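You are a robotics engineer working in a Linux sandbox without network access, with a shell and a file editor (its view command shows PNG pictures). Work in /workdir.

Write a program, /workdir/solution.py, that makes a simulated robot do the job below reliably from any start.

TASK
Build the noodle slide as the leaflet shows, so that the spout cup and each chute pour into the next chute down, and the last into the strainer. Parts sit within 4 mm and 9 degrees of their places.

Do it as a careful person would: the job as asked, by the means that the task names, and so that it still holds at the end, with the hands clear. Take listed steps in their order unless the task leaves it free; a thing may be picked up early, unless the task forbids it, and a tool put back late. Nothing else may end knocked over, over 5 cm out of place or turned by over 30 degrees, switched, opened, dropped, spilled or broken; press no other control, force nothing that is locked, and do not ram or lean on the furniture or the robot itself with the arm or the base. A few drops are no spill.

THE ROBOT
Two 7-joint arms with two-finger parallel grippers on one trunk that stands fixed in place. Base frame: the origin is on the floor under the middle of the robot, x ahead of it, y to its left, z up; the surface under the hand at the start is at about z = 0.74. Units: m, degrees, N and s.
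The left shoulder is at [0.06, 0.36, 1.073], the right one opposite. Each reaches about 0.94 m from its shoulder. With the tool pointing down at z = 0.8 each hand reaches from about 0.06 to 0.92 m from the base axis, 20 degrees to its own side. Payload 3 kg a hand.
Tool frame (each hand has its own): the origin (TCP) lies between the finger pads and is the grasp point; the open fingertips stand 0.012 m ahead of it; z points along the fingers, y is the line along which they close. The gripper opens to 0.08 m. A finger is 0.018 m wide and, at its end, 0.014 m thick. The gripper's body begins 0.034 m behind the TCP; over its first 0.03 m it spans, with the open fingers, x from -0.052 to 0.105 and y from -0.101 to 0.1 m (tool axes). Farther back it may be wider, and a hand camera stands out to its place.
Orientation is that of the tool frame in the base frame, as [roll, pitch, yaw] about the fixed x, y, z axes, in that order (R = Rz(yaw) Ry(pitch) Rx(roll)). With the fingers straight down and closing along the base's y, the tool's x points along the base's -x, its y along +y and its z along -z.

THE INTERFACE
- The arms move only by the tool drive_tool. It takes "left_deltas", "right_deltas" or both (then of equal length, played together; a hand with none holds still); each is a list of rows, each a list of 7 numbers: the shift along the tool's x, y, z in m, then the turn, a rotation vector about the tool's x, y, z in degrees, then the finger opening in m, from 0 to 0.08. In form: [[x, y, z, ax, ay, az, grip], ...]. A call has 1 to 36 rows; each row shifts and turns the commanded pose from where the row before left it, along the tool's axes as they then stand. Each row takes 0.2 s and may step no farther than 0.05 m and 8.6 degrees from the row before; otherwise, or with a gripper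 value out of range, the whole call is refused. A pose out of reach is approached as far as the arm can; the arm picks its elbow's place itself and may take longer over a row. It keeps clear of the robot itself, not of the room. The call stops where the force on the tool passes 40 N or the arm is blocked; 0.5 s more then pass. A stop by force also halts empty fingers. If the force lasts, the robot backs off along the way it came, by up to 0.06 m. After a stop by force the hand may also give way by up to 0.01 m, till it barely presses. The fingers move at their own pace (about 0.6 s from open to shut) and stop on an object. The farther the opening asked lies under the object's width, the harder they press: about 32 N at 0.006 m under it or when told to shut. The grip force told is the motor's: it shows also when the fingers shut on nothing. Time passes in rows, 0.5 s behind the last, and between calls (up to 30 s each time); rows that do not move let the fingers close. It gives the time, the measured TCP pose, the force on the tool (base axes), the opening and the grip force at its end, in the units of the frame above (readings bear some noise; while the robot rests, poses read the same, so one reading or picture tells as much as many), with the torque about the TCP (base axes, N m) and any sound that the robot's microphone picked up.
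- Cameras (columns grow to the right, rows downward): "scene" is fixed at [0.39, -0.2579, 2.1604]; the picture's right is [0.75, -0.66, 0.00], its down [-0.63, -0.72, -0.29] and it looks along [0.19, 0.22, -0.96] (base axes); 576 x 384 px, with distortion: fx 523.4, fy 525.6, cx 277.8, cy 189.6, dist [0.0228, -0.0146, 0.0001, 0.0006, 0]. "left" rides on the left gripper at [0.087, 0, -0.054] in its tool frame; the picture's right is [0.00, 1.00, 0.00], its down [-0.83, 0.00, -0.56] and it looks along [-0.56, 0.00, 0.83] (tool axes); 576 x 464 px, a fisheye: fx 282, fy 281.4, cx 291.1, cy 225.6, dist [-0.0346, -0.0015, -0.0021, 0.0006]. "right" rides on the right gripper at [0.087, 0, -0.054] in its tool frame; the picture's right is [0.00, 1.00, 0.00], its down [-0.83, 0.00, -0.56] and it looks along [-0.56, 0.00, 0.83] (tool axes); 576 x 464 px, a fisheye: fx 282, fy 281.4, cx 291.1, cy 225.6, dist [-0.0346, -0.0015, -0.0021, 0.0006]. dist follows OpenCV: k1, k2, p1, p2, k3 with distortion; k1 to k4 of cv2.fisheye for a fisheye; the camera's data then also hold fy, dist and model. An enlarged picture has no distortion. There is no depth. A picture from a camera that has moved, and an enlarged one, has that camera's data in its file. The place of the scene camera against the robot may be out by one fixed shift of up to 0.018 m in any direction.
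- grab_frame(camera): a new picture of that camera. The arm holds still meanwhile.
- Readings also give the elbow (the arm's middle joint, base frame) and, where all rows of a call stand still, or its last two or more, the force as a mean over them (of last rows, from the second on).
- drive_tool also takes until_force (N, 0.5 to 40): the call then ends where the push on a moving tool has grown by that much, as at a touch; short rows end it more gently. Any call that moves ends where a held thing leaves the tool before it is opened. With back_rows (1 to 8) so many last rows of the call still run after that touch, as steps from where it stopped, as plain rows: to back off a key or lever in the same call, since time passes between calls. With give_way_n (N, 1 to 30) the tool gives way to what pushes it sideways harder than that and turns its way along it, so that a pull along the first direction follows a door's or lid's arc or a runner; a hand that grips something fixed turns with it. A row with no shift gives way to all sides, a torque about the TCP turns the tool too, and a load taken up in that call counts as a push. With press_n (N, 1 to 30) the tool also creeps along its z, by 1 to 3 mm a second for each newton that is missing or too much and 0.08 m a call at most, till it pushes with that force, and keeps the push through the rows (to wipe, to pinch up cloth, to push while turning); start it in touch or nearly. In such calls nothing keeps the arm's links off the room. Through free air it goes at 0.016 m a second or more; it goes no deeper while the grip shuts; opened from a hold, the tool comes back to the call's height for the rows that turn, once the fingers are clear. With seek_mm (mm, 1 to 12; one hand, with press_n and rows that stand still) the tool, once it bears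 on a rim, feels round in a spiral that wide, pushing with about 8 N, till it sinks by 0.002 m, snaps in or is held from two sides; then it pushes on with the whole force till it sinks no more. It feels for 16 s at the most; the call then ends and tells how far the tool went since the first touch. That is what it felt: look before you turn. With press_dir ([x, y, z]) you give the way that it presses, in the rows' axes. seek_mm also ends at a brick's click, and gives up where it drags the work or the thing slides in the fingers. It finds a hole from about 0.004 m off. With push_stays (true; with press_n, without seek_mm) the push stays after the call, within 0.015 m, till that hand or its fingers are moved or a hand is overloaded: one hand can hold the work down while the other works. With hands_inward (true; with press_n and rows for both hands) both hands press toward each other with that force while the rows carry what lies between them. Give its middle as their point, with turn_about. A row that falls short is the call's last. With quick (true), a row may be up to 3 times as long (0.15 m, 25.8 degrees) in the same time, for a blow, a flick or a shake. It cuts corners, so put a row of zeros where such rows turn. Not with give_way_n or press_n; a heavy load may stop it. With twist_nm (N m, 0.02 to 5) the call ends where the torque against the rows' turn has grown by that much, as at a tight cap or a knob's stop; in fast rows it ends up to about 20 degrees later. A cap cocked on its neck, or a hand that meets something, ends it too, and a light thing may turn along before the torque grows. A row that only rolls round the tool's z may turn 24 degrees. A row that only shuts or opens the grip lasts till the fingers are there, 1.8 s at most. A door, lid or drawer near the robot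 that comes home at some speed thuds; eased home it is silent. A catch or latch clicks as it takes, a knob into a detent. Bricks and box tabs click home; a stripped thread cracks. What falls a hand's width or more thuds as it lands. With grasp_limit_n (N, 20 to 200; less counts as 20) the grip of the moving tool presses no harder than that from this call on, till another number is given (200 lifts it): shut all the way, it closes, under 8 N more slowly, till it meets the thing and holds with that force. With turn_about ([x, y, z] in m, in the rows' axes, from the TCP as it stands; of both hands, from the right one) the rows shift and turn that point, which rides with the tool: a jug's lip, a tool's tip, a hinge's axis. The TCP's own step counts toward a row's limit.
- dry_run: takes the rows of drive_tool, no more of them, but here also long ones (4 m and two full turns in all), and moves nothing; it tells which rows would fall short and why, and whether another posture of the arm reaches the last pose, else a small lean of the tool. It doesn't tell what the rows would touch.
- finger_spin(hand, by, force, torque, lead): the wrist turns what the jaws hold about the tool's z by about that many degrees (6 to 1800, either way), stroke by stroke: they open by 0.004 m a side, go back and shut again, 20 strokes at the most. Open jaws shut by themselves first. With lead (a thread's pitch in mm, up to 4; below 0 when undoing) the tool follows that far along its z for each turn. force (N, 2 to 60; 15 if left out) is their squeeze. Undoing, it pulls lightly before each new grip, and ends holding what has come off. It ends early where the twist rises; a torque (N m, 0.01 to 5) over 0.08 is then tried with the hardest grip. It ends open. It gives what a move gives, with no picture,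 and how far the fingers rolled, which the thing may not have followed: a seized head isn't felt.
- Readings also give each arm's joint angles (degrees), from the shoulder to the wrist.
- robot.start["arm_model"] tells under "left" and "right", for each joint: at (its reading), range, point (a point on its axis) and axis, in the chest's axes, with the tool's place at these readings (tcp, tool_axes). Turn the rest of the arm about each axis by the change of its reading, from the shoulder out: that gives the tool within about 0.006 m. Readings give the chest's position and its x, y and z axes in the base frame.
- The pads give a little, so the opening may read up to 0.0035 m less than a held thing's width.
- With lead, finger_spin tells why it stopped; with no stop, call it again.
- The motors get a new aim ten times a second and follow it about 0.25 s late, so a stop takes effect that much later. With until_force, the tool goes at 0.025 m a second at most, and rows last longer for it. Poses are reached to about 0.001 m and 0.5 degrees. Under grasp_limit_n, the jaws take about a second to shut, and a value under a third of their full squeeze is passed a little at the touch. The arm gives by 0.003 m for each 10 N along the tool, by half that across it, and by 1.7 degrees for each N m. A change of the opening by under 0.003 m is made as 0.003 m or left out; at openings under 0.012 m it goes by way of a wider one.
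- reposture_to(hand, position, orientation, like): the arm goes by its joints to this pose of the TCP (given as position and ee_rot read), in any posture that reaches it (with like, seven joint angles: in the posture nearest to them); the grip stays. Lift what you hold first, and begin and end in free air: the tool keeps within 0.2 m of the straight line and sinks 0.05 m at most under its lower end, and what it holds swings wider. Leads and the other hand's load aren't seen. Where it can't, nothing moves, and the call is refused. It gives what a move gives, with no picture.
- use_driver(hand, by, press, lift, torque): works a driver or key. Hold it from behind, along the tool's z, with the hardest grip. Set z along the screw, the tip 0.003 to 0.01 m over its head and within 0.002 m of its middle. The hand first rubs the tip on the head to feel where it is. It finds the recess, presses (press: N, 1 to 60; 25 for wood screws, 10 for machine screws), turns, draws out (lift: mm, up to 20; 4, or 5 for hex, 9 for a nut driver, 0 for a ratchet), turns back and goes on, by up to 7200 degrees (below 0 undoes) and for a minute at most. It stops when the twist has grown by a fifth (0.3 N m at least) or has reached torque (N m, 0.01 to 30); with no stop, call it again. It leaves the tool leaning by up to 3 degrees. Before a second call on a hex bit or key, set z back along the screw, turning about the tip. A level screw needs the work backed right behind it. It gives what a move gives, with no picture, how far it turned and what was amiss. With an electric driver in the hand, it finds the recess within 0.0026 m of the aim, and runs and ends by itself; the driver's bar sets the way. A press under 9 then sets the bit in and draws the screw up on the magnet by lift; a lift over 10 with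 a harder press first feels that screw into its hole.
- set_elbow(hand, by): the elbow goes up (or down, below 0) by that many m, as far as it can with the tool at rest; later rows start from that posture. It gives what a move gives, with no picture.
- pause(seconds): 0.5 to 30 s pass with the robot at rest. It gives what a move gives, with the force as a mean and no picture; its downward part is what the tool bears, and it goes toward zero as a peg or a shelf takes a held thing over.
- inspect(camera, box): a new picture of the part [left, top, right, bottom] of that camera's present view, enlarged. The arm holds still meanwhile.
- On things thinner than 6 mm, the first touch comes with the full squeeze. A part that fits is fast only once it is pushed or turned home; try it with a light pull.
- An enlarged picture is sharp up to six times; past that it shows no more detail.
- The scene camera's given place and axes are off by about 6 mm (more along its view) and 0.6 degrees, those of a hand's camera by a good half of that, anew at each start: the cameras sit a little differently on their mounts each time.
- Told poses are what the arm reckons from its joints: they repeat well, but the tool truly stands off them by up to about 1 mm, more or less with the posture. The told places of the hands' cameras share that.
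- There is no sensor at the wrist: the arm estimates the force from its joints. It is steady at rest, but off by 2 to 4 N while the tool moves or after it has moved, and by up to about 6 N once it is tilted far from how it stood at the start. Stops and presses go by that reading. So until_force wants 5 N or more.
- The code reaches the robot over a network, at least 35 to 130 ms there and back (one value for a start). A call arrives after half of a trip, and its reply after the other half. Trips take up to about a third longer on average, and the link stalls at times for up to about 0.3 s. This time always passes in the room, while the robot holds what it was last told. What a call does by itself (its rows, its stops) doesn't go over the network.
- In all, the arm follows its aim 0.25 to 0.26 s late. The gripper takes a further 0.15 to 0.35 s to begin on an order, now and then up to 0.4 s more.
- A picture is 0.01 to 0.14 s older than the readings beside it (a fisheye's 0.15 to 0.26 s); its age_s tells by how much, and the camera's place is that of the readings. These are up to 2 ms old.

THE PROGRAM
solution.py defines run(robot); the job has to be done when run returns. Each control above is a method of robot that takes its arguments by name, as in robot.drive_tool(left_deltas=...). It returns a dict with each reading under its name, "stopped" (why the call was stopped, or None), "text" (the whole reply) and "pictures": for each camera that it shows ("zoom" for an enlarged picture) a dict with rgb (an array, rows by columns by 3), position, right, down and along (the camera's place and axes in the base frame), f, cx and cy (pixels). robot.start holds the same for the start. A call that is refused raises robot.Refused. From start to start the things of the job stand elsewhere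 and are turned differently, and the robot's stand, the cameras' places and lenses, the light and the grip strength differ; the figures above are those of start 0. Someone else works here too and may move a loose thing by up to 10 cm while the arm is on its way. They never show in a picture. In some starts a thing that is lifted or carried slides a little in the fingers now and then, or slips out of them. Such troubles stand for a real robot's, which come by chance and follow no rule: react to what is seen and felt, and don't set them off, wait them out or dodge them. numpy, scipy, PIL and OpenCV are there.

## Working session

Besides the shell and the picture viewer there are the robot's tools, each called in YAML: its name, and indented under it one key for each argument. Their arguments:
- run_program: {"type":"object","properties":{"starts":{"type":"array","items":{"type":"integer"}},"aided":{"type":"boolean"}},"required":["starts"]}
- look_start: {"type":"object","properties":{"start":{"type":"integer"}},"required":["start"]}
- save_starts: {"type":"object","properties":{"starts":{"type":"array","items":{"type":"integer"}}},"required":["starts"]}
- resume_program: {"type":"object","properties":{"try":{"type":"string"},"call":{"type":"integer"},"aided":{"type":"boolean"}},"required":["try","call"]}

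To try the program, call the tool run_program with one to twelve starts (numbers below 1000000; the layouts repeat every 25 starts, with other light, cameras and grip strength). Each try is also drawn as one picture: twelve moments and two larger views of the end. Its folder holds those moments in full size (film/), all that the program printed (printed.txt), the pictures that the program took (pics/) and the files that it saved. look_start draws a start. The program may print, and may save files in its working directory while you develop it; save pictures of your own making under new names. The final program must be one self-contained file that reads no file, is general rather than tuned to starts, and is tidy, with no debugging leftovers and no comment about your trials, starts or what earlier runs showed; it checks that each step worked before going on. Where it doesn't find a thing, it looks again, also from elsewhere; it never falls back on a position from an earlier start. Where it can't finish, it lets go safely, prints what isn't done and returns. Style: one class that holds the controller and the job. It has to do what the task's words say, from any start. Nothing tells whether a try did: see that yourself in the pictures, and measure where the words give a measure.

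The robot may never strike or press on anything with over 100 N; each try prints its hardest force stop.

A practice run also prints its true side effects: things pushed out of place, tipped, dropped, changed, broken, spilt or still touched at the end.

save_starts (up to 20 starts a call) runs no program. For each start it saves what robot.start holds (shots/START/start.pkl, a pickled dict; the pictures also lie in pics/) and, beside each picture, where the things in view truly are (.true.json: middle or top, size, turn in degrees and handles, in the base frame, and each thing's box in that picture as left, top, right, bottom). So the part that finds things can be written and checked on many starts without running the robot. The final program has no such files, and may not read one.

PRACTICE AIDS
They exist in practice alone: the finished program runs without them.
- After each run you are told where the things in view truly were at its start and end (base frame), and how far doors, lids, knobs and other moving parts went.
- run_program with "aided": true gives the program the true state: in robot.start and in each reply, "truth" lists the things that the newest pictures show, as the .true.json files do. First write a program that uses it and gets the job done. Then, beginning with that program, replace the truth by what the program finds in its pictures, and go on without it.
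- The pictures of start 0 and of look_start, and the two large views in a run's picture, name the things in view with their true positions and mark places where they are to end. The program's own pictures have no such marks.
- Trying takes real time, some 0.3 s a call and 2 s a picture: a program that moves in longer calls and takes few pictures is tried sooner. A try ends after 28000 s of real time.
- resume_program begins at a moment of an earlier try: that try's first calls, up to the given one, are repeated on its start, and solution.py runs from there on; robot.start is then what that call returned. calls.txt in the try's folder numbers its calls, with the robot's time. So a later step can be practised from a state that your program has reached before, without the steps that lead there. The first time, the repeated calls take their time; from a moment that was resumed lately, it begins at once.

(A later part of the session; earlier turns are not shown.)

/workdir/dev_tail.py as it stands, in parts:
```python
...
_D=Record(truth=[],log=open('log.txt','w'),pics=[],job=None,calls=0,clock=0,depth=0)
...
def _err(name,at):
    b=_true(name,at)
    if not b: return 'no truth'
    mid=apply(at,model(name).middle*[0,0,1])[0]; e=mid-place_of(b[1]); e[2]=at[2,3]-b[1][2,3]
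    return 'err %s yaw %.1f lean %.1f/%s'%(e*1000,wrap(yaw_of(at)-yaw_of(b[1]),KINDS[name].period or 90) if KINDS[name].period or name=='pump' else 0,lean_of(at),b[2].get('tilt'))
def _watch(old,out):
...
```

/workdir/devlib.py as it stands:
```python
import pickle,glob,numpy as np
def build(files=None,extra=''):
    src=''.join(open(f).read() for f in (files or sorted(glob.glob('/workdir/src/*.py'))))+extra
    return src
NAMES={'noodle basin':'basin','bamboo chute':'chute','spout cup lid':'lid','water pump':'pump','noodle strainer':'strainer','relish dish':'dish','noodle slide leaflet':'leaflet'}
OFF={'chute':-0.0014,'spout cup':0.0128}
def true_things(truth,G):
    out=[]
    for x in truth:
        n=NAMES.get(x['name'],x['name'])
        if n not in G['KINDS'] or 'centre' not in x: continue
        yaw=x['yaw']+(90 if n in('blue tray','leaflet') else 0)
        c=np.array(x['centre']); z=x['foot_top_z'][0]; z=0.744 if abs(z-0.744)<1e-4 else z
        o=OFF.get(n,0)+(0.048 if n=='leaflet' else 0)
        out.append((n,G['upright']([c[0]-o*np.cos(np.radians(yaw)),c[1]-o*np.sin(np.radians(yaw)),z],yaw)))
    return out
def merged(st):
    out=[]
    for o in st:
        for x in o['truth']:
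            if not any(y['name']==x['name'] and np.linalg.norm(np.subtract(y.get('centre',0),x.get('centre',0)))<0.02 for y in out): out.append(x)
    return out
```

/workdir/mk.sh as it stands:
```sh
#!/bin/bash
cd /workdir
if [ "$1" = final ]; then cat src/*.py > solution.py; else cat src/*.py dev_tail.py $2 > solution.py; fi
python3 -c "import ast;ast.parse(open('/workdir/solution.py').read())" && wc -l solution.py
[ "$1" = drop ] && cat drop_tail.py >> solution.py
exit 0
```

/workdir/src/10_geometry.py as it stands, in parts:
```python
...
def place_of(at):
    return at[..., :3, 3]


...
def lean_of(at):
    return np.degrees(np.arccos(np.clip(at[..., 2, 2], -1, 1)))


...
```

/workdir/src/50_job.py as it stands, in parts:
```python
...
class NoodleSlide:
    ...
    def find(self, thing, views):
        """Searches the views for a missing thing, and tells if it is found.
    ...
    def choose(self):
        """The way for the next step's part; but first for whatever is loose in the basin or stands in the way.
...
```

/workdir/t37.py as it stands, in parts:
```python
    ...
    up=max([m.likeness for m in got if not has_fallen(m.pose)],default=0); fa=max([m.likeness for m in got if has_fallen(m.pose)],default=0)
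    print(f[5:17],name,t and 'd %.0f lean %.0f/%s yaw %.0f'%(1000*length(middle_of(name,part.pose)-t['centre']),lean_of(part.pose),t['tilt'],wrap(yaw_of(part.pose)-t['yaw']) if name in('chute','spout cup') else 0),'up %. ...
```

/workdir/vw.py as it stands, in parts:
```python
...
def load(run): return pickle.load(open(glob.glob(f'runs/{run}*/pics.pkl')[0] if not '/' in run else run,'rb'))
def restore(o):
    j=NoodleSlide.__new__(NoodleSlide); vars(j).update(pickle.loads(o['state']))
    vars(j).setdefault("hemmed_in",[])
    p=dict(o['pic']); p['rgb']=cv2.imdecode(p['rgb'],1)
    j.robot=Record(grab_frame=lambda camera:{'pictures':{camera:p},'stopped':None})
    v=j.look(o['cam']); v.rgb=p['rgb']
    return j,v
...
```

```bash
cd /workdir; sed -n 1,400p src/50_job.py
```

```text
# ---------------------------------------------------------------- the job

DETOUR_EFFORT, BLIND_EFFORT = 5.0, 4.0
LIKE_ENOUGH = 0.2
ELBOW_ROOM = 0.13
OVER_ALL_PARTS = TABLE_HEIGHT + 0.24
# A wall twists out of a weak pinch; to turn the basin, the fingers stand askew across it like a fork.
FORK_ANGLE, FORK_PLAY, WALL_OPENING = 45, 12 * MM, 22 * MM
# A hand waits far enough out that its elbow stays ahead of its shoulder, and can't swing out against the wall.
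PARKING, BEYOND_TRAY = (0.68, 0.37, 1.12), 0.15
# Poses of the left hand as (x, y, z, yaw, tilt); the right hand's are their mirror images.
LOOKOUTS = ((0.62, 0.36, 1.02, -50, 5), (0.56, 0.2, 1.04, 0, 0), (0.6, 0.02, 1.0, 55, 10))
TABLE_SPOTS = [(0.72, 0.0), (0.72, -0.33), (0.72, 0.33)]


class NoodleSlide:
    """The controller and the job. Whatever doesn't work raises RuntimeError, and is taken up anew.

    Each thing has a pose, which is None while it is missing, and once it is built in, a seat on the basin.
    """

    def __init__(self, robot):
        start = robot.start
        self.robot, self.reading = robot, start
        self.shoulder = {hand: np.add(start["chest position"], start["arm_model"][hand]["point"][0]) for hand in HANDS}
        self.mount = {hand: inverse(self.tool(hand)) @ camera_of(start["pictures"][hand]) for hand in HANDS}
        self.opening = dict.fromkeys(HANDS, WIDE_OPEN)
        self.white = {}
        largest_first = sorted((name for name, _ in STEPS), key=lambda name: -model(name).size)
        self.things = [Record(name=name, pose=None, seat=None, last_seen=None, alarms=0, shifts=0)
                       for name in ["basin", "blue tray", "cream tray", "leaflet", *largest_first]]
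        self.basin, self.leaflet = self.things[0], self.things[3]
        self.trays, self.parts = self.things[1:3], self.things[4:]
        self.held, self.hemmed_in = None, []
        self.slide_in_doubt = False
        self.setbacks, self.chance = 0, np.random.default_rng(0)

    # ------------------------------------------------------------ what stands where

    def known(self, things, but=()):
        return [thing for thing in things if thing.pose is not None and not any(thing is other for other in but)]

    def solids(self, but=()):
        """The solids of all things that are known and in no hand."""
        things = self.known(self.things, [*but, self.held and self.held.part])
        return [body for thing in things for body in placed(KINDS[thing.name].solids, thing.pose)]

    def obstacles(self, hand, but=()):
        """All that a hand has to keep clear of, while the other one is parked."""
        wall = max([NEAREST_WALL] + [tray.pose[1, 3] + WALL_BEYOND_TRAY for tray in self.known(self.trays)])
        parked = self.parking(OTHER[hand])
        bodies = TABLE + placed(WALL, pose((0, wall, 0))) + placed(PARKED_ARM, pose(place_of(parked)))
        if self.held and self.held.hand != hand:
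            bodies += placed(KINDS[self.held.part.name].solids, parked @ inverse(self.held.grip.tool))
        return self.solids(but) + bodies

    def parking(self, hand):
        x, y, z = PARKING
        y = max([y] + [SIDE[hand] * tray.pose[1, 3] + BEYOND_TRAY for tray in self.known(self.trays)])
        return pointing((x, SIDE[hand] * y, z))

    def built(self):
        """The parts that are built in, highest first."""
        return sorted((part for part in self.parts if part.seat is not None), key=lambda part: -part.seat[2, 3])

    def top_of_tower(self, seat):
        """The highest part that is built over the same peg or ring as the seat, if there is one."""
        return next((part for part in self.built() if np.allclose(part.seat[:2, 3], seat[:2, 3])), None)

    def open_steps(self):
        return [(name, seat) for name, seat in STEPS
                if not any(np.allclose(place_of(part.seat), place_of(seat)) for part in self.built())]

    def note_basin(self, at):
        """Notes where the basin stands, and with it all that is built on it."""
        self.basin.pose = upright((*place_of(at)[:2], TABLE_HEIGHT), yaw_of(at))
        for part in self.built():
            part.pose = self.basin.pose @ part.seat

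    @staticmethod
    def note_missing(thing):
        thing.last_seen, thing.pose, thing.seat = thing.pose, None, None

    @staticmethod
    def is_over(vessel, spots):
        return (abs(apply(inverse(vessel.pose), spots))[:, :2] < KINDS[vessel.name].solids[0].high[:2]).all(1)

    def is_in_basin(self, at):
        return self.basin.pose is not None and self.is_over(self.basin, place_of(at))[0]

    def floor_under(self, spots):
        """The height at which a part would stand on each spot."""
        heights = np.full(len(spots), TABLE_HEIGHT)
        for thing in self.known([self.basin, *self.trays]):
            heights[self.is_over(thing, spots)] += KINDS[thing.name].solids[0].outline[-1, 1]
        return heights

    def grounded(self, thing, at):
        """The pose of a part that stands loose outside the basin, at the height of the floor; any other as it is."""
        if not KINDS[thing.name].holds or has_fallen(at) or self.is_in_basin(at):
            return at
        return raised(at, self.floor_under(place_of(at)[None])[0] - at[2, 3])

    # ------------------------------------------------------------ moving

    def tool(self, hand):
        at = pose(self.reading[hand + "_position"])
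        at[:3, :3] = Rotation.from_euler("xyz", self.reading[hand + "_ee_rot"], degrees=True).as_matrix()
        return at

    def gap(self, hand):
        return self.reading[hand + "_gripper_width"]

    def command(self, control, **arguments):
        """Gives the robot one order, and follows the held part by the readings."""
        try:
            self.reading = control(**arguments)
        except self.robot.Refused as refusal:
            raise RuntimeError(f"the robot refused: {refusal}") from refusal
        if self.held:
            hand, part, grip = self.held.hand, self.held.part, self.held.grip
            part.pose = self.tool(hand) @ inverse(grip.tool)
            if self.gap(hand) < grip.width - 6 * MM or "left the tool" in (self.reading["stopped"] or ""):
                self.note_missing(part)
                self.let_go(hand, grip.opening)
                raise RuntimeError(f"the {part.name} slipped out of the fingers")

    def drive(self, hand, poses=(), opening=None, rest=0, **options):
        """Sets the fingers, leads the tool through the poses and lets it rest. Tells why it stopped, if it did."""
        track = [self.tool(hand)]
        if opening is not None:
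            self.opening[hand] = float(min(opening, WIDE_OPEN))
            track.append(track[0])
        for index, at in enumerate(poses):
            track += [*track[-1:] * (index > 0), *glide(self.shoulder[hand], track[-1], at)]
        track = np.array(track + track[-1:] * rest)
        rows = np.column_stack([step_between(track[:-1], track[1:]), np.full(len(track) - 1, self.opening[hand])])
        for first in range(0, len(rows), 36):
            self.command(self.robot.drive_tool, **{hand + "_deltas": rows[first:first + 36].tolist()}, **options)
            if self.reading["stopped"]:
                break
        return self.reading["stopped"]

    def move(self, hand, *poses, opening=None, rest=2):
        """Drives through free air and makes sure that the tool gets there."""
        for _ in range(2):
            stopped = self.drive(hand, poses, opening, rest)
            if stopped:
                self.rise(hand)
                raise RuntimeError(f"the {hand} hand was stopped: {stopped}")
            poses, opening = poses[-1:], None
            miss = step_between(self.tool(hand), poses[0])
            if length(miss[:3]) < 5 * MM and length(miss[3:]) < 2:
                return
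        raise RuntimeError(f"the {hand} hand fell short")

    def rise(self, hand):
        """Frees a hand that may be hemmed in."""
        if self.tool(hand)[2, 3] < PARKING[2]:
            self.drive(hand, [raised(self.tool(hand), HOVER)], until_force=8)

    def raise_elbow(self, hand):
        """Keeps the forearm where the planning takes it to be."""
        if length(self.reading[hand + "_elbow"] - posture(self.shoulder[hand], self.tool(hand)).elbow) > 0.045:
            self.command(self.robot.set_elbow, hand=hand, by=0.1)

    def way_to(self, hand, goal):
        """Corners of a free way for the tool, if there is one; at need it leads by the parking place."""
        holding = self.held and self.held.hand == hand
        balls = laden(self.held.part.name, self.held.grip) if holding else hand_balls(self.opening[hand])
        lowest = OVER_ALL_PARTS if any(part.pose is None for part in self.parts) else 0.0
        way = partial(route, self.shoulder[hand], balls=balls, bodies=self.obstacles(hand), lowest=lowest)
        direct, parking = way(self.tool(hand), goal), self.parking(hand)
        legs = [direct] if direct else [way(self.tool(hand), parking), way(parking, goal)]
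        return all(legs) and sum(legs, [])

    def go(self, hand, goal):
        corners = self.way_to(hand, goal)
        if not corners:
            self.rise(hand)
            raise RuntimeError(f"the {hand} hand has no free way")
        self.move(hand, *corners)

    def park(self, hand):
        if not is_near(self.tool(hand), self.parking(hand)):
            self.go(hand, self.parking(hand))

    def come_forward(self):
        """Takes the hands from where they start, above all things but maybe close to a wall, straight to parking."""
        for hand in HANDS:
            self.move(hand, self.parking(hand))
            self.raise_elbow(hand)

    # ------------------------------------------------------------ finding

    def look(self, hand):
        """A view from the hand's camera, less the hand itself."""
        picture, tool = self.robot.grab_frame(camera=hand)["pictures"][hand], self.tool(hand)
        rgb, lens, slopes = picture["rgb"], lens_of(picture), gradients(picture["rgb"])
        view = Record(hand=hand, tool=tool, camera=tool @ self.mount[hand], lens=lens, spread={}, gradients=slopes,
                      colours=colour_maps(rgb, self.white.setdefault(hand, white_of(rgb))), edges=edge_maps(*slopes),
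                      free=lens_circle(lens, rgb.shape[:2]))
        return without(view, moved(hand_balls(self.gap(hand)), tool))

    def past_load(self, view):
        """The view less what the held part covers."""
        return without(view, moved(outline_balls(self.held.part.name), self.held.part.pose)) if self.held else view

    def whims(self, *shape):
        """Extra efforts by chance, so that what has failed is next tried in another way."""
        return self.chance.uniform(0, min(self.setbacks, 4), shape)

    def look_about(self, spot, count, hands=HANDS):
        """Views of a spot from above and from different sides."""
        tools = pointing((0, 0, 0), np.arange(0, 360, 15)[:, None], np.array([-25, -10, 5, 20])).reshape(-1, 4, 4)
        cameras = tools @ CAMERA
        sights = cameras[:, :3, 2]
        tools[:, :3, 3] = spot + sights * ((0.22 + cameras[:, 2, 3]) / sights[:, 2])[:, None] - place_of(cameras)
        efforts = np.array([strain(posture(self.shoulder[hand], tools).joints) for hand in hands])
        solids = self.solids()
        efforts += [hidden(spot[None] + 0.03 * UP, eye, solids)[0] * 5 for eye in place_of(tools @ CAMERA)]
        efforts += 4 * ramp(tools[:, 0, 3], 0.6, 0.5) + self.whims(*efforts.shape)
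        efforts += [[6 * bool(self.held and self.held.hand == hand)] for hand in hands]
        views = []
        while len(views) < count and np.isfinite(efforts).any():
            side, index = np.unravel_index(np.argmin(efforts), efforts.shape)
            hand, efforts[side, index] = hands[side], np.inf
            self.park(OTHER[hand])
            corners = self.way_to(hand, tools[index])
            if corners:
                self.move(hand, *corners)
                views.append(self.past_load(self.look(hand)))
                efforts += 4 * ramp(dot(sights, sights[index]), 0.75, 1.0) + 0.5
                efforts[side] -= 0.5
        return views

    def guesses(self, thing, views, but, lost):
        """Likely poses of a missing thing, by what the known things leave unexplained in the views."""
        name, step = thing.name, float(np.clip(model(thing.name).size / 20, 5 * MM, 20 * MM))
        spots = np.stack(np.meshgrid(np.arange(0.48, 1.15, step), np.arange(-0.8, 0.8, step), TABLE_HEIGHT), -1)
        spots = spots.reshape(-1, 3)
        if KINDS[name].holds:
            spots[:, 2] = self.floor_under(spots)
        for other in self.known(self.parts + [self.leaflet] * lost, [*but, self.held and self.held.part]):
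            spots = spots[length(spots - place_of(other.pose)) > 0.02]
            views = [without(view, moved(outline_balls(other.name), other.pose)) for view in views]
        rests = [pose(), *(at_rest(name, fall) for fall in KINDS[name].falls if lost)]
        return [at for rest in rests for at in search(name, rest, spots, step, views)]

    def stood_up(self, name, at):
        """The two poses in which a kind stands with its middle, and its length, where they are at this pose."""
        spot = middle_of(name, at)
        spot[2] = self.floor_under(spot[None])[0]
        return upright(spot, yaw_of(at) + np.array([0, 180])) @ pose(model(name).middle * [-1, -1, 0])

    def find(self, thing, views):
        """Searches the views for a missing thing, and tells if it is found.

        A part that has got lost may have fallen over or gone far, but more likely it has done neither.
        """
        def credit(fit):
            strayed = length((place_of(fit.pose) - place_of(thing.last_seen))[:2]) if lost else 0
            return fit.likeness * (1 - 0.2 * (lean_of(fit.pose) > 2) - 0.4 * ramp(strayed, 0.15, 0.25))

        name, lost = thing.name, thing.last_seen is not None and thing is not self.basin
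        carried = self.built() if thing is self.basin else []
        others = self.solids(carried)
        guesses = self.guesses(thing, views, carried, lost)
        fits = [examine(name, self.grounded(thing, at), views, others) for at in guesses]
        if lost:
            for at in [thing.last_seen, *(fit.pose for fit in sorted(fits, key=credit)[-2:])]:
                fits += [examine(name, standing, views, others) for standing in self.stood_up(name, at)]
            if self.is_in_basin(thing.last_seen):
                fits.append(best_fit(name, thing.last_seen, views[:3], others, SEATED_PLAYS))
        if fits and max(map(credit, fits)) > LIKE_ENOUGH:
            thing.pose = self.grounded(thing, max(fits, key=credit).pose)
        return thing.pose is not None

    def look_for(self, thing):
        """Looks for a thing round where it was last seen, and then all over the table."""
        views, spots = [], [] if thing.last_seen is None else [place_of(thing.last_seen)[:2]]
        for spot in spots + TABLE_SPOTS:
            views += self.look_about(np.array([*spot, TABLE_HEIGHT + max(model(thing.name).middle[2], 0.02)]), 2)
            if self.find(thing, views):
                return
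        raise RuntimeError(f"the {thing.name} isn't to be seen")

    def calibrate(self, views):
        """Finds how the cameras sit on their mounts: each must see its own open pads, and all the same basin."""
        def unpacked(values):
            *mounts, basin = nudged(given, values.reshape(3, 6) * [MM, MM, MM, 1, 1, 1])
            return dict(zip(HANDS, mounts)), basin

        def misfits(values):
            mounts, basin = unpacked(values)
            steps = [step_between(basin if name == "basin" else view.tool, view.tool @ mounts[view.hand] @ at)
                     for (name, view), at in zip(sightings, seen)]
            return np.concatenate([*map(np.dot, weights, steps),
                                   values / ([5, 5, 5, 0.5, 0.5, 0.5] * 2 + [50, 50, 0.5, 0.02, 0.02, 50])])

        given = np.array([*self.mount.values(), self.basin.pose])
        sightings = [("open pads", view) for view in views]
        sightings += [("basin", view) for view in views if in_sight(view, model("basin").points, given[2]).mean() > 0.6]
        for play in ((8, 8, 6, 0.7, 0.7, 2), (3, 3, 3, 0.7, 0.7, 0.7), (3, 3, 3, 0.7, 0.7, 0.7)):
            seen, weights = [], []
            for name, view in sightings:
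                expected, scatter = (self.basin.pose, 0.6 * MM) if name == "basin" else (view.tool, 0.2 * MM)
                found = measure(name, expected, [view if name == "basin" else unmasked(view)], [], play, expected)
                seen.append(inverse(view.camera) @ found.pose)
                weights.append(inverse(np.linalg.cholesky(found.doubt / 4 + np.diag([scatter] * 3 + [0.04] * 3) ** 2)))
            self.mount, basin = unpacked(least_squares(misfits, np.zeros(18), loss="soft_l1").x)
            self.note_basin(basin)
            for view in views:
                view.camera = view.tool @ self.mount[view.hand]

    def survey(self):
        """Looks over the table with both cameras, and finds what they show."""
        views = []
        for hand in HANDS:
            self.park(OTHER[hand])
            for x, y, z, yaw, tilt in LOOKOUTS:
                self.go(hand, pointing((x, SIDE[hand] * y, z), SIDE[hand] * yaw, tilt))
                views.append(self.look(hand))
            if self.basin.pose is None and not self.find(self.basin, views):
                self.look_for(self.basin)
            views += self.look_about(place_of(self.basin.pose) + 0.02 * UP, 1, (hand,))
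        self.note_basin(self.basin.pose)
        self.calibrate(views)
        for thing in self.things[1:]:
            self.find(thing, views)

    # ------------------------------------------------------------ checking

    def raise_alarm(self, part):
        """Has a part looked for that a view doesn't show; views that keep missing it are taken for poor ones."""
        part.alarms += 1
        if part.alarms < 4:
            if part.seat is None:
                self.note_missing(part)
            else:
                self.slide_in_doubt = True
            raise RuntimeError(f"the {part.name} isn't where it was")

    def watch(self, view):
        """Makes sure that no part near the hand has left its place."""
        for part in self.known(self.parts, [self.held and self.held.part]):
            if is_gone(part.name, part.pose, view, self.solids([part])):
                self.raise_alarm(part)

    def measure_basin(self, views):
        """The basin's pose as the views show it, if they show enough of it."""
        found = best_fit("basin", self.basin.pose, views, self.solids([self.basin]), BASIN_PLAYS)
        return found.pose if found.likeness > LIKE_ENOUGH else self.basin.pose

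    def check_loose(self, part, view):
        """Measures a loose part anew."""
        found = examine(part.name, part.pose, [view], self.solids([part]))
        if found.likeness < LIKE_ENOUGH / 2:
            self.raise_alarm(part)
        else:
            part.pose = self.grounded(part, found.pose)

    def check_held(self, view):
        """Measures how the held part sits in the fingers. It lies in their shade, so only its edges decide."""
        part, others = self.held.part, self.solids()
        if self.is_blind(raised(part.pose, [-HOVER]), [self.held.grip]).any():
            return
        fits = [measure(part.name, part.pose, [view], others, play, view.tool) for play in HELD_PLAYS]
        found = fits[np.argmax([fit.in_edges / 1.1 ** index for index, fit in enumerate(fits)])]
        part.pose = trued_by_spout(part.name, found.pose, [view], others)
        self.held.grip.tool = inverse(part.pose) @ view.tool

    def measure_seated(self, part, views, plays=SEATED_PLAYS):
        """A built part as the views show it: whether it shows at all, and whether it may be taken to sit right."""
        middle, others = upright(middle_of(part.name, part.pose)), self.solids([part])
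        found = best_fit(part.name, part.pose, views, others, plays)
        at = trued_by_spout(part.name, found.pose, views, others)
        miss = abs(step_between(middle, at @ inverse(part.pose) @ middle))
        in_place = length(miss[:2]) < 5 * MM and miss[2] < 3.5 * MM and lean_of(at) < 6.5
        in_line = miss[5] < 7.5 or not KINDS[part.name].period
        shown = found.likeness > 0.75 * LIKE_ENOUGH
        return Record(pose=at, shown=shown, sits_right=in_place and in_line if shown else found.share < 0.5)

    def check_seated(self, part, view):
        """Makes sure that a built part sits in its place."""
        if not self.measure_seated(part, [view]).sits_right:
            self.raise_alarm(part)

    def check_slide(self):
        """Looks the slide over from several sides: the top of each tower tells whether it stands right."""
        views = self.look_about(place_of(self.basin.pose) + 0.08 * UP, 3)
        if not views:
            raise RuntimeError("no hand gets to look at the slide")
        tops = [part for part in self.built() if part is self.top_of_tower(part.seat)]
        fits = [measure(thing.name, thing.pose, views, self.solids([thing]), BASIN_PLAYS[1])
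                for thing in (self.basin, *tops)]
        if np.median([fit.likeness for fit in fits]) < 0.75 * LIKE_ENOUGH:
            self.note_missing(self.basin)
```

```bash
cd /workdir; sed -n 400,790p src/50_job.py; cat t5.py
```

```text
            self.note_missing(self.basin)
            if not self.find(self.basin, views):
                self.look_for(self.basin)
        self.note_basin(self.basin.pose)
        self.note_basin(self.measure_basin(views))
        for part in tops:
            found = self.measure_seated(part, views)
            if not found.sits_right:
                found = self.measure_seated(part, self.look_about(place_of(part.pose), 2) or views)
            if not found.sits_right:
                part.last_seen, part.pose, part.seat = part.pose, found.pose if found.shown else None, None
                raise RuntimeError(f"the {part.name} doesn't sit in its place")
        self.slide_in_doubt = False

    def catch_up(self):
        """Finds all that the job needs and that is missing."""
        for thing in (self.basin, *self.trays, *self.parts):
            if thing.pose is None:
                self.look_for(thing)
        if self.slide_in_doubt:
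            self.check_slide()

    # ------------------------------------------------------------ planning

    def efforts(self, places, grips, hands, twists=(0,)):
        """How hard it is for each hand to set a part down at each place by each grip, and to turn it there."""
        tools, which = np.unique([grip.tool for grip in grips], axis=0, return_inverse=True)
        turns = upright(yaw=np.unique(np.linspace(min(twists), max(twists), 3)))
        tools = np.array([raised(places, HOVER), *places @ turns[:, None]])[:, :, None] @ tools
        strains = np.array([strain(posture(self.shoulder[hand], tools).joints).max(0) for hand in hands])
        return strains[..., which.ravel()] + [np.inf if grip.pinch and any(twists) else grip.cost / 2 for grip in grips]

    def is_blind(self, places, grips):
        """Whether the slide would hide each place from the camera of a hand that hovers over it with each grip."""
        slide = self.solids([thing for thing in self.things if thing.seat is None])
        cameras = np.array([grip.tool for grip in grips]) @ CAMERA
        return np.array([hidden(place_of(raised(at, HOVER) @ cameras), place_of(at) + 0.02 * UP, slide)
                         for at in places])

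    def ways(self, part, start, ends, twists, surcharge=0.0):
        """Ways to bring a part from the start (None: from the hand that holds it) to one of the ends, easiest first."""
        def fits(place, turns):
            key = (hand, grip.opening, turns, np.round(place @ grip.tool + 1e-9, 4).tobytes())
            if key not in tested:
                tools = [*raised(place, np.linspace(0, HOVER, 5)), *place @ upright(yaw=turns)] @ grip.tool
                tools = np.array([*tools, place @ entry(grip)])
                tested[key] = is_free(self.shoulder[hand], tools, hand_balls(grip.opening), MM, obstacles[hand])
            return tested[key]

        obstacles, tested, routes_left = {hand: self.obstacles(hand, [part]) for hand in HANDS}, {}, 8
        hands, grips = ((self.held.hand,), [self.held.grip]) if start is None else (HANDS, grips_at(part.name, start))
        efforts = self.efforts(ends, grips, hands, twists) + surcharge + self.whims(len(hands), 1, len(grips))
        if len(ends):
            efforts += BLIND_EFFORT * self.is_blind(ends, grips)
        if start is not None:
            efforts += self.efforts(start[None], grips, hands)
        for index in np.argsort(efforts, axis=None)[:np.isfinite(efforts).sum()]:
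            side, which_end, which_grip = np.unravel_index(index, efforts.shape)
            hand, end, grip = hands[side], ends[which_end], grips[which_grip]
            if routes_left and (start is None or fits(start, (0,))) and fits(end, twists):
                lifted = self.tool(hand) if start is None else raised(start @ grip.tool, HOVER)
                goal, routes_left = raised(end @ grip.tool, HOVER), routes_left - 1
                way = partial(route, self.shoulder[hand], bodies=obstacles[hand])
                corners = way(lifted, goal, laden(part.name, grip))
                if corners and (start is None or way(self.parking(hand), lifted, hand_balls(grip.opening))):
                    yield Record(part=part, hand=hand, grip=grip, end=end, corners=corners, effort=efforts.flat[index])

    def is_in_the_way(self, part, at):
        """Whether at this pose a part is close, for its height, to another one that no hand could get at."""
        room = ELBOW_ROOM + 2 * model(part.name).middle[2]
        return any(length((middle_of(part.name, at) - middle_of(other.name, other.pose))[:2]) < room
                   for other in self.known(self.hemmed_in, [part]))

    def spare_places(self, part, lying=False):
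        """Poses on the trays in which the part would be clear of all others, standing or lying as it does now."""
        rest = at_rest(part.name, turn_of(part.pose)) if lying else pose()
        balls, places = outline_balls(part.name)[::7] + [0, 0, 0, 0.02], []
        chance, others = np.random.default_rng(0), self.solids([part, *self.trays])
        for tray in self.trays:
            room = KINDS[tray.name].solids[0].high - max(0.04, lying * 0.55 * model(part.name).size)
            spots = chance.uniform(-1, 1, (1500, 3)) * room * [1, 1, 0]
            tried = raised(tray.pose, TRAY_FLOOR) @ upright(spots, chance.uniform(0, 360, len(spots))) @ rest
            free = (at for at in tried if not (self.is_in_the_way(part, at) or touches(moved(balls, at), others)))
            places += islice(free, 90)
        return np.reshape(places, (-1, 4, 4))

    def detour(self, part, places, goals, twists=(0,), limit=np.inf):
        """The easiest way, within a limit of effort, to one of the places from which there is a way on to a goal."""
        if not len(places) or not len(goals):
            return None
        grips = grips_at(part.name, places[0])
        last_leg = self.efforts(goals, grips, HANDS, twists).min(1, keepdims=True)
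        onward = (self.efforts(places, grips, HANDS) + last_leg).min((0, 2))[:, None] + DETOUR_EFFORT
        for way in self.ways(part, None if self.held else part.pose, places, (0,), onward):
            if way.effort > limit:
                break
            if any(self.ways(part, way.end, goals, twists)):
                return way
        return None

    def plan(self, part, seat):
        """The easiest way to bring a part to the seat, or to a spare place from which there is a way on.

        A fallen part is stood up first; if no hand can do that where it lies, it is laid down elsewhere.
        """
        twists, fallen = KINDS[part.name].twists, has_fallen(part.pose)
        start, goals = None if self.held else part.pose, fitting_turns(part.name, self.basin.pose @ seat)
        direct = None if fallen else next(self.ways(part, start, goals, twists), None)
        if not direct or not (self.held or part.shifts or direct.effort < DETOUR_EFFORT):
            standing = self.spare_places(part)
            way = self.detour(part, standing, goals, twists, direct.effort if direct else np.inf)
            if fallen and not way:
                way = self.detour(part, self.spare_places(part, lying=True), standing)
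            if way:
                return Record(**vars(way), final=False)
        return direct and Record(**vars(direct), final=True)

    def plan_clearing(self, part, loose):
        """A way to take a close neighbour away from a part that no hand gets at."""
        self.hemmed_in = [part]
        for other in sorted(loose, key=lambda other: length(place_of(other.pose - part.pose))):
            if self.is_in_the_way(other, other.pose):
                for way in self.ways(other, other.pose, self.spare_places(other), (0,)):
                    return way
        raise RuntimeError(f"there is no way to bring the {part.name} to its seat")

    def building_effort(self, basin):
        """Roughly how hard the hands would find it to reach all seats, with the basin at this pose."""
        total = 0
        for name, seat in STEPS:
            goals = fitting_turns(name, basin @ seat)[:4 if KINDS[name].period else 1]
            efforts = self.efforts(goals, grips_of(name), HANDS, KINDS[name].twists).min((1, 2))
            on_the_left = np.mean([part.pose[1, 3] for part in self.parts if part.name == name]) > 0
            total += min(*efforts + DETOUR_EFFORT * np.array([on_the_left, not on_the_left]), 30)
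        return total

    def basin_slides(self):
        """Free slides to the table's near edge as (path, turn), the most useful first: a pull, then maybe a swing."""
        def near_edge(name, at):
            return apply(at, model(name).points)[:, 0].min()

        def slide(start, aside, turn):
            pull = max(near_edge("basin", start @ upright(yaw=turn)) - table_edge, 0)
            shares = np.linspace(0, 1, 9)[1:]
            return pose(np.outer(shares, (-pull, aside, 0))) @ start @ upright(yaw=shares * turn)

        table_edge = min(near_edge(tray.name, tray.pose) for tray in self.trays) - TRAY_FROM_EDGE
        rim, slides = outline_balls("basin")[::9] + [0, 0, 0, 6 * MM], []
        for aside in np.arange(-4, 5) * 0.02:
            pull = slide(self.basin.pose, aside, 0)
            if touches(moved(rim, pull), self.solids([self.basin, self.leaflet])):
                continue
            slides.append((self.building_effort(pull[-1]) + 4 * abs(aside), pull[-1:], 0))
            for turn in (-90, -60, -30, 30, 60, 90):
                swing = slide(pull[-1], 0, turn)
                swept, others = moved(rim, swing), self.solids([self.basin])
                if not touches(swept, others):
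                    effort = self.building_effort(swing[-1]) + 4 * abs(aside) + 1 + abs(turn) / 90
                    effort += 4 * touches(swept + [0, 0, 0, FORK_PLAY], others)
                    slides.append((effort, np.vstack([pull[-1:], swing]), turn))
        staying = self.building_effort(self.basin.pose) - 0.5
        return [(path, turn) for effort, path, turn in sorted(slides, key=lambda each: each[0]) if effort < staying]

    # ------------------------------------------------------------ handling

    def hover(self, hand, tool, opening):
        """Brings the empty hand over a pose, and gives its view from there."""
        self.park(OTHER[hand])
        self.opening[hand] = min(opening, WIDE_OPEN)
        self.go(hand, above(tool))
        self.raise_elbow(hand)
        view = self.look(hand)
        self.watch(view)
        return view

    def grasp(self, hand, thing, grips, width):
        """Lowers the hovering hand through these poses on a thing, and shuts it. What feels wrong is missing."""
        tools, opening = thing.pose @ grips, self.opening[hand]
        if not is_near(above(tools[0]), self.tool(hand)):
            raise RuntimeError("the grip has to be planned anew")
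        if self.drive(hand, [above(tools[0], HOVER - 3 * MM), *tools], until_force=7):
            self.note_missing(thing)
            self.move(hand, above(tools[0]))
            raise RuntimeError(f"the {hand} hand met something on its way down to the {thing.name}")
        self.drive(hand, opening=0, rest=1)
        if abs(self.gap(hand) - width) > 4 * MM:
            self.note_missing(thing)
            self.let_go(hand, opening)
            raise RuntimeError(f"the {hand} hand didn't get its grip on the {thing.name}")

    def let_go(self, hand, opening):
        self.held = None
        self.move(hand, above(self.tool(hand)), opening=opening)

    def slide_basin(self, hand, path, pinch, fork):
        """Pulls the basin to the path's first pose by a pinch, and swings it through the others by the fork."""
        self.slide_in_doubt = True
        self.check_loose(self.basin, self.hover(hand, self.basin.pose @ pinch, WALL_OPENING))
        self.grasp(hand, self.basin, [pinch], BASIN_WALL * MM)
        if not self.drive(hand, path[:1] @ pinch, until_force=25) and len(path) > 1:
            self.drive(hand, path @ fork, WALL_OPENING, until_force=25)
        self.note_basin(path[-1])
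        self.let_go(hand, self.gap(hand) + 12 * MM)
        self.check_slide()
        miss = step_between(self.basin.pose, path[-1])
        if length(miss[:3]) > 0.02 or abs(miss[5]) > 10:
            raise RuntimeError("the basin didn't slide along")

    def draw_basin_near(self):
        """Slides the basin by its near wall to where the hands reach all of it."""
        self.catch_up()
        square = upright(yaw=wrap(yaw_of(self.basin.pose), 90) - yaw_of(self.basin.pose))
        wall = np.array([BASIN_WALL / 2 - BASIN_HALF @ abs(square[:2, 0]), 0, 33]) * MM
        for path, turn in self.basin_slides():
            pinches, forks = square @ pointing(wall, np.add.outer([0, np.sign(turn) * FORK_ANGLE], [-90, 90]))
            tools = np.vstack([[self.basin.pose @ pinches, path[0] @ pinches], path[:, None] @ forks])
            efforts = np.array([strain(posture(self.shoulder[hand], tools).joints).max(0) for hand in HANDS])
            side, which = np.unravel_index(np.argmin(efforts), efforts.shape)
            hand, obstacles = HANDS[side], self.obstacles(HANDS[side], [self.basin])
            if is_free(self.shoulder[hand], tools[:, which], hand_balls(WALL_OPENING), 3 * MM, obstacles):
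                return self.slide_basin(hand, path, pinches[which], forks[which])

    def choose(self):
        """The way for the next step's part; but first for whatever is loose in the basin or stands in the way.

        Of like parts the one nearest to the basin goes first, before the growing slide hems it in.
        """
        loose = sorted((part for part in self.parts if part.seat is None), key=lambda part: -part.pose[2, 3])
        astray = [part for part in loose if self.is_in_basin(part.pose)][:1]
        name, seat = next(step for step in self.open_steps() if not astray or step[0] == astray[0].name)
        wanted = astray or sorted((part for part in loose if part.name == name),
                                  key=lambda part: (not part.shifts, length(place_of(part.pose - self.basin.pose))))
        self.hemmed_in = []
        ways = filter(None, (self.plan(part, seat) for part in wanted))
        return next(ways, None) or self.plan_clearing(wanted[0], loose)

    def fetch(self, way):
        """Picks up the part at the start of its way."""
        part, hand, grip = way.part, way.hand, way.grip
        self.check_loose(part, self.hover(hand, part.pose @ entry(grip), grip.opening))
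        self.grasp(hand, part, [entry(grip), grip.tool], grip.width)
        askew = step_between(part.pose @ grip.tool, self.tool(hand)) * [1, 0, 1, 0, 1, 0]
        grip = Record(**{**vars(grip), "tool": nudged(grip.tool, askew)})
        self.held = Record(hand=hand, part=part, grip=grip, tries=0)
        self.move(hand, raised(self.tool(hand), HOVER), rest=0)

    def lower(self, goal, depth=12 * MM, twists=(0,), slack=0.0):
        """Lowers the held part to its goal, at need twisting it under a light push. Tells at which twist it sank."""
        def height():
            return part.pose[2, 3] - goal[2, 3]

        hand, part, grip = self.held.hand, self.held.part, self.held.grip.tool
        if not is_near(raised(goal @ grip, HOVER), self.tool(hand)):
            raise RuntimeError("the way down has to be planned anew")
        down, sunk = (-UP @ (goal @ grip)[:3, :3]).tolist(), max(0.6 * depth, 3 * MM)
        self.move(hand, raised(goal, depth + 10 * MM) @ grip, rest=1)
        self.drive(hand, [raised(goal, -3 * MM) @ grip], until_force=6)
        for before, twist in zip((0, *twists), twists):
            if twist != before:
                self.drive(hand, [part.pose @ upright(yaw=twist - before) @ grip], rest=1, press_n=7, press_dir=down)
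            if abs(height()) > 1.8 * MM and height() < 0.7 * depth:
                self.drive(hand, rest=4, press_n=9, press_dir=down)
            if height() < sunk:
                break
        if -4.5 * MM - slack < height() < sunk + slack:
            return twist
        self.slide_in_doubt = True
        self.move(hand, raised(self.tool(hand), HOVER - height()))
        raise RuntimeError(f"the {part.name} didn't sink into its place")

    def carry(self, way):
        """Carries the held part to over the end of its way, and gives the view from there."""
        self.move(way.hand, *way.corners)
        self.raise_elbow(way.hand)
        view = self.look(way.hand)
        self.check_held(view)
        view = self.past_load(view)
        self.watch(view)
        return view

    def set_down(self, way):
        """Sets the held part down at a spare place; if it has given trouble, it is then looked at afresh."""
        self.carry(way)
        self.lower(way.end, slack=min(self.setbacks, 3) * 3 * MM)
        self.let_go(way.hand, way.grip.opening)
        way.part.pose, way.part.shifts = way.end, way.part.shifts + 1
        if self.setbacks:
            self.note_missing(way.part)

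    def put_aside(self):
        """Sets down on a tray what is held, if anything is; standing, if the grip allows it."""
        if not self.held:
            return
        hand, part = self.held.hand, self.held.part
        self.park(OTHER[hand])
        for lying in (False, True)[:1 + has_fallen(part.pose)]:
            for way in self.ways(part, None, self.spare_places(part, lying), (0,)):
                return self.set_down(way)
        self.rise(hand)
        raise RuntimeError(f"there is no room for the {part.name}")

    def aim(self, seat, view):
        """Where a seat is, by the basin and by the part that it lies on, which each try allows more play."""
        goal, support = self.measure_basin([view]) @ seat, self.top_of_tower(seat)
        if support:
            self.check_seated(support, view)
            found = self.measure_seated(support, [view], SEATED_PLAYS[:self.held.tries])
            if found.shown and found.sits_right:
                goal[:3, 3] = place_of(found.pose @ inverse(support.seat) @ seat)
        return goal

    def deliver(self, seat):
        """Puts the held part on its seat, or down where another grip can take it over."""
        hand, part, kind_of_part = self.held.hand, self.held.part, KINDS[self.held.part.name]
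        self.held.tries += 1
        self.park(OTHER[hand])
        way = self.plan(part, seat)
        if not way:
            return self.put_aside()
        if not way.final:
            return self.set_down(way)
        seat = inverse(self.basin.pose) @ way.end
        twist = self.lower(self.aim(seat, self.carry(way)), kind_of_part.depth, kind_of_part.twists)
        part.seat, self.setbacks = seat @ upright(yaw=twist), 0
        self.let_go(hand, way.grip.opening)
        self.note_basin(self.basin.pose)
        self.check_seated(part, self.look(hand))

    # ------------------------------------------------------------ the whole

    def build(self):
        """Takes the leaflet's open steps in their order, and looks the finished slide over."""
        for _ in range(5 * len(STEPS)):
            self.catch_up()
            if not self.open_steps():
                return self.check_slide()
            name, seat = self.open_steps()[0]
            if not self.held:
                self.fetch(self.choose())
            elif self.held.part.name == name and self.held.tries < 3:
                self.deliver(seat)
            else:
                self.put_aside()
        raise RuntimeError("the work doesn't get on")

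    def withdraw(self):
        """Sets straight down what is still held, and takes both hands away."""
        if self.held:
            hand = self.held.hand
            self.drive(hand, [raised(self.tool(hand), TABLE_HEIGHT - self.held.part.pose[2, 3])], until_force=6)
            self.let_go(hand, WIDE_OPEN)
        for hand in HANDS:
            self.park(hand)

    def persist(self, action, tries):
        """Takes an action up anew until it has worked. Tells whether it has."""
        told = None
        for _ in range(tries):
            try:
                action()
                return True
            except (RuntimeError, ValueError) as trouble:
                self.setbacks += 1
                if str(trouble) != told:
                    told = str(trouble)
                    print(f"Trouble: {told}.")
        return False

    def run(self):
        done = self.persist(self.come_forward, 3) and self.persist(self.survey, 3)
        if done:
            self.persist(self.draw_basin_near, 7)
            done = self.persist(self.build, 30)
        self.persist(self.put_aside, 2)
        self.persist(self.withdraw, 4)
        if done:
            print("The noodle slide is built.")
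        else:
            print("Not done:", ", ".join(name for name, _ in self.open_steps()) or "the last check")


def run(robot):
    NoodleSlide(robot).run()
from vw import *
import time as _t
src=open("dev_tail.py").read()
exec(src[src.index('_NAMES='):src.index('class _Rob')].replace("open('log.txt','w')","None"))
if __name__=='__main__':
  P=load(sys.argv[1])
  for i,o in enumerate(P):
    j,v=restore(o); _D.truth=o['truth']
    if not j.held or o['cam']!=j.held.hand: continue
    h=j.held; tool=j.tool(h.hand); n=h.part.name
    nominal=min(grips_of(n),key=lambda g:length(step_between(g.tool,h.grip.tool)*[300,300,300,1,1,1])).tool
    exp=tool@inverse(nominal)
    m=measure(n,exp,[v],[],(1.2,1.5,1.5,0.3,1.5,0.7),tool)
    b=measure('basin',j.basin.pose,[v],j.bodies([j.basin])+placed(KINDS[n].solids,m.pose),(3,3,1,.15,.15,1))
    print(i,n,'like %.2f'%m.likeness,'step',step_between(tool,m.pose@nominal)*[1e3,1e3,1e3,1,1,1],'sd',np.sqrt(np.diag(m.doubt))*[1e3,1e3,1e3,1,1,1],'\n     prior',_err(n,exp),'| meas',_err(n,m.pose),'| basin',_err('basin',b.pose))
```

```bash
cd /workdir; ./mk.sh; cat vw.py | head -60; cat > t59.py <<'E'
from t5 import *
import vw; from t5 import _D,_true,_err
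for run in ('050_start376','050_start379'):
    P=load(run)
    for o in P[::-1]:
        j=restore(o)[0]
        if all(p.pose is not None for p in j.things): break
    print(run,'call',o['call'],'held',j.held and j.held.part.name); j.held=None
    for _ in range(4):
        t0=time.time()
        try: w=j.choose()
        except RuntimeError as e: print(run,e); break
        print(run,w.part.name,w.hand,place_of(w.part.pose),'lean %.0f'%lean_of(w.part.pose),'->',place_of(w.end),'lean %.0f w %.0f effort %.1f %.1fs'%(lean_of(w.end),1000*w.grip.width,w.effort,time.time()-t0)); w.part.pose=w.end; w.part.shifts+=1
        if getattr(w,'final',0): break
import re
for run,call in (('050_start379',149),('050_start375',194),('050_start375',201)):
    P=load(run); idx=[i for i,o in enumerate(P) if call-4<=o['call']<=call]; js=[restore(P[i]) for i in idx]; j=js[-1][0]; _D.truth=P[idx[-1]]['truth']
    part=[p for p in j.parts if p.pose is None][0]; got=[]; ex=examine
    def e2(n,at,v,o):
        m=ex(n,at,v,o); got.append(m); return m
    vw.examine=e2; j.find(part,[v for _,v in js]); vw.examine=ex
    print(run,idx,_err('chute',part.pose),'lean %.1f'%lean_of(part.pose),[('%.2f'%m.likeness,round(lean_of(m.pose))) for m in sorted(got,key=lambda m:-m.likeness)[:6]])
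E
python3 t59.py
```

```text
1893 solution.py
from devlib import *
import sys,time
exec(build())
np.set_printoptions(precision=2,suppress=True,linewidth=200)
def load(run): return pickle.load(open(glob.glob(f'runs/{run}*/pics.pkl')[0] if not '/' in run else run,'rb'))
def restore(o):
    j=NoodleSlide.__new__(NoodleSlide); vars(j).update(pickle.loads(o['state']))
    vars(j).setdefault("hemmed_in",[])
    p=dict(o['pic']); p['rgb']=cv2.imdecode(p['rgb'],1)
    j.robot=Record(grab_frame=lambda camera:{'pictures':{camera:p},'stopped':None})
    v=j.look(o['cam']); v.rgb=p['rgb']
    return j,v
def overlay(img,v,name,at,S,col,others=[]):
    d=exact_sketch(name,at,v,others)
    for c,r in zip(*project(v,d.points,at)): cv2.circle(img,(int((c+.5)*S*4),int((r+.5)*S*4)),3,col,-1,cv2.LINE_AA,2)
def draw(o,S=2,names=None,box=None):
    j,v=restore(o)
    img=cv2.resize(v.rgb[...,::-1].copy(),None,fx=S,fy=S,interpolation=cv2.INTER_CUBIC)
    for t in j.things:
        at=t.pose
        if j.held and t is j.held.part: at=j.tool(j.held.hand)@inverse(j.held.grip.tool)
        if names is None or t.name in names: overlay(img,v,t.name,at,S,(0,0,255) if j.held and t is j.held.part else (255,0,255),j.solids([t]))
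    if box: img=img[box[1]*S:box[3]*S,box[0]*S:box[2]*S]
    cv2.putText(img,str(o['call']),(5,20),0,0.7,(0,255,255),2)
    return img
def sheet(imgs,cols):
    while len(imgs)%cols: imgs.append(imgs[0]*0)
    cv2.imwrite('v/a.png',np.vstack([np.hstack(imgs[i:i+cols]) for i in range(0,len(imgs),cols)]))
if __name__=='__main__':
    P=load(sys.argv[1]); idx=[int(i) for i in sys.argv[2].split()]
    S=int(sys.argv[3]); cols=int(sys.argv[4]); box=eval(sys.argv[5]) if len(sys.argv)>5 else None
    names=sys.argv[6].split(',') if len(sys.argv)>6 else None
    sheet([draw(P[i],S,names,box) for i in idx],cols)
050_start376 call 171 held tallest pillar
050_start376 chute left [0.65 0.48 0.76] lean 80 -> [0.66 0.46 0.76] lean 80 w 30 effort 32.5 3.2s
050_start376 chute left [0.66 0.46 0.76] lean 80 -> [0.67 0.39 0.74] lean 0 w 3 effort 18.9 0.9s
050_start376 chute left [0.67 0.39 0.74] lean 0 -> [0.69 0.05 0.89] lean 0 w 46 effort 0.2 0.2s
050_start379 call 193 held tallest pillar
050_start379 chute right [0.65 0.17 0.74] lean 0 -> [0.61 0.15 0.75] lean 0 w 3 effort 15.0 4.3s
050_start379 chute left [0.61 0.15 0.75] lean 0 -> [ 0.66 -0.16  0.84] lean 0 w 46 effort 3.0 0.6s
050_start379 [38, 39] err [ 0.44 -0.05  0.  ] yaw 0.5 lean 0.0/0 lean 0.0 [('0.33', 5), ('0.30', 4), ('0.28', 16), ('0.28', 21), ('0.27', 0), ('0.27', 0)]
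050_start375 [59, 60] err [ 1.12 -0.62  0.  ] yaw -0.3 lean 0.0/0 lean 0.0 [('0.44', 0), ('0.44', 7), ('0.43', 0), ('0.43', 0), ('0.43', 0), ('0.42', 0)]
050_start375 [61, 62, 63] err [-0.58 -0.13  0.  ] yaw 0.4 lean 0.0/0 lean 0.0 [('0.48', 0), ('0.48', 0), ('0.48', 0), ('0.47', 0), ('0.46', 0), ('0.37', 17)]
```

```bash
cd /workdir; (timeout 560 python3 t37.py 0 > r1.txt 2>&1 & timeout 560 python3 t37.py 1 > r2.txt 2>&1; wait); tail -n 30 r1.txt r2.txt | cut -c1-150
```

```text
==> r1.txt <==
024_start110 dish d 1 lean 0/0 yaw 0 up 0.39 fallen 0.41
025_start105 shortest pillar d 1 lean 0/0 yaw 0 up 0.21 fallen 0.21
025_start105 chute d 1 lean 0/0 yaw 0 up 0.42 fallen 0.40
025_start105 short pillar d 1 lean 0/0 yaw 0 up 0.42 fallen 0.26
025_start13/ shortest pillar d 1 lean 0/0 yaw 0 up 0.23 fallen 0.17
025_start13/ chute d 1 lean 0/0 yaw -1 up 0.45 fallen 0.30
025_start13/ short pillar d 1 lean 0/0 yaw 0 up 0.37 fallen 0.14
025_start13/ chute d 1 lean 0/0 yaw -0 up 0.49 fallen 0.39
026_start105 chute d 0 lean 0/0 yaw 0 up 0.45 fallen 0.42
026_start105 short pillar d 1 lean 0/0 yaw 0 up 0.28 fallen 0.16
026_start2/l chute d 1 lean 0/0 yaw -0 up 0.57 fallen 0.51
026_start2/l short pillar d 1 lean 0/0 yaw 0 up 0.44 fallen 0.20
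026_start2/l tallest pillar d 1 lean 0/0 yaw 0 up 0.42 fallen 0.12
027_start105 short pillar d 1 lean 0/0 yaw 0 up 0.58 fallen 0.19
027_start105 chute d 1 lean 0/0 yaw -0 up 0.51 fallen 0.39
027_start22/ short pillar d 1 lean 0/0 yaw 0 up 0.54 fallen 0.21
027_start22/ tall pillar d 1 lean 0/0 yaw 0 up 0.53 fallen 0.22
027_start22/ tallest pillar d 1 lean 0/0 yaw 0 up 0.55 fallen 0.19
031_start106 pump d 1 lean 0/0 yaw 0 up 0.51 fallen 0.23
037_start210 spout cup d 1 lean 64/63 yaw -0 up 0.11 fallen 0.48
037_start227 strainer d 1 lean 0/0 yaw 0 up 0.36 fallen 0.27
038_start227 pump d 1 lean 0/0 yaw 0 up 0.38 fallen 0.13
038_start227 strainer d 2 lean 78/78 yaw 0 up 0.23 fallen 0.57
038_start227 dish d 2 lean 0/0 yaw 0 up 0.51 fallen 0.32
038_start227 dish d 2 lean 0/0 yaw 0 up 0.52 fallen 0.37
038_start227 dish d 1 lean 0/0 yaw 0 up 0.43 fallen 0.33

==> r2.txt <==
024_start22/ chute d 1 lean 30/29 yaw -0 up 0.23 fallen 0.48
025_start110 shortest pillar d 1 lean 0/0 yaw 0 up 0.20 fallen 0.17
025_start110 chute d 1 lean 0/0 yaw 0 up 0.42 fallen 0.46
025_start110 short pillar d 1 lean 0/0 yaw 0 up 0.28 fallen 0.16
025_start22/ shortest pillar d 0 lean 0/0 yaw 0 up 0.22 fallen 0.17
025_start22/ chute d 0 lean 0/0 yaw 0 up 0.61 fallen 0.55
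025_start22/ short pillar d 1 lean 0/0 yaw 0 up 0.29 fallen 0.26
025_start22/ tallest pillar d 1 lean 0/0 yaw 0 up 0.58 fallen 0.25
026_start13/ chute d 1 lean 0/0 yaw -1 up 0.46 fallen 0.42
026_start13/ short pillar d 1 lean 0/0 yaw 0 up 0.23 fallen 0.29
026_start22/ chute d 1 lean 0/0 yaw 0 up 0.43 fallen 0.38
026_start22/ short pillar d 1 lean 0/0 yaw 0 up 0.35 fallen 0.33
027_start13/ short pillar d 1 lean 0/0 yaw 0 up 0.54 fallen 0.18
027_start13/ chute d 0 lean 0/0 yaw -0 up 0.48 fallen 0.39
027_start7/l short pillar d 1 lean 0/0 yaw 0 up 0.58 fallen 0.11
029_start22/ short pillar d 3 lean 88/90 yaw 0 up 0.10 fallen 0.62
031_start143 tallest pillar d 1 lean 0/0 yaw 0 up 0.58 fallen 0.19
037_start128 strainer d 1 lean 0/0 yaw 0 up 0.62 fallen 0.30
038_start128 chute d 0 lean 0/0 yaw 1 up 0.21 fallen 0.26
038_start128 chute d 1 lean 0/0 yaw 1 up 0.40 fallen 0.36
```

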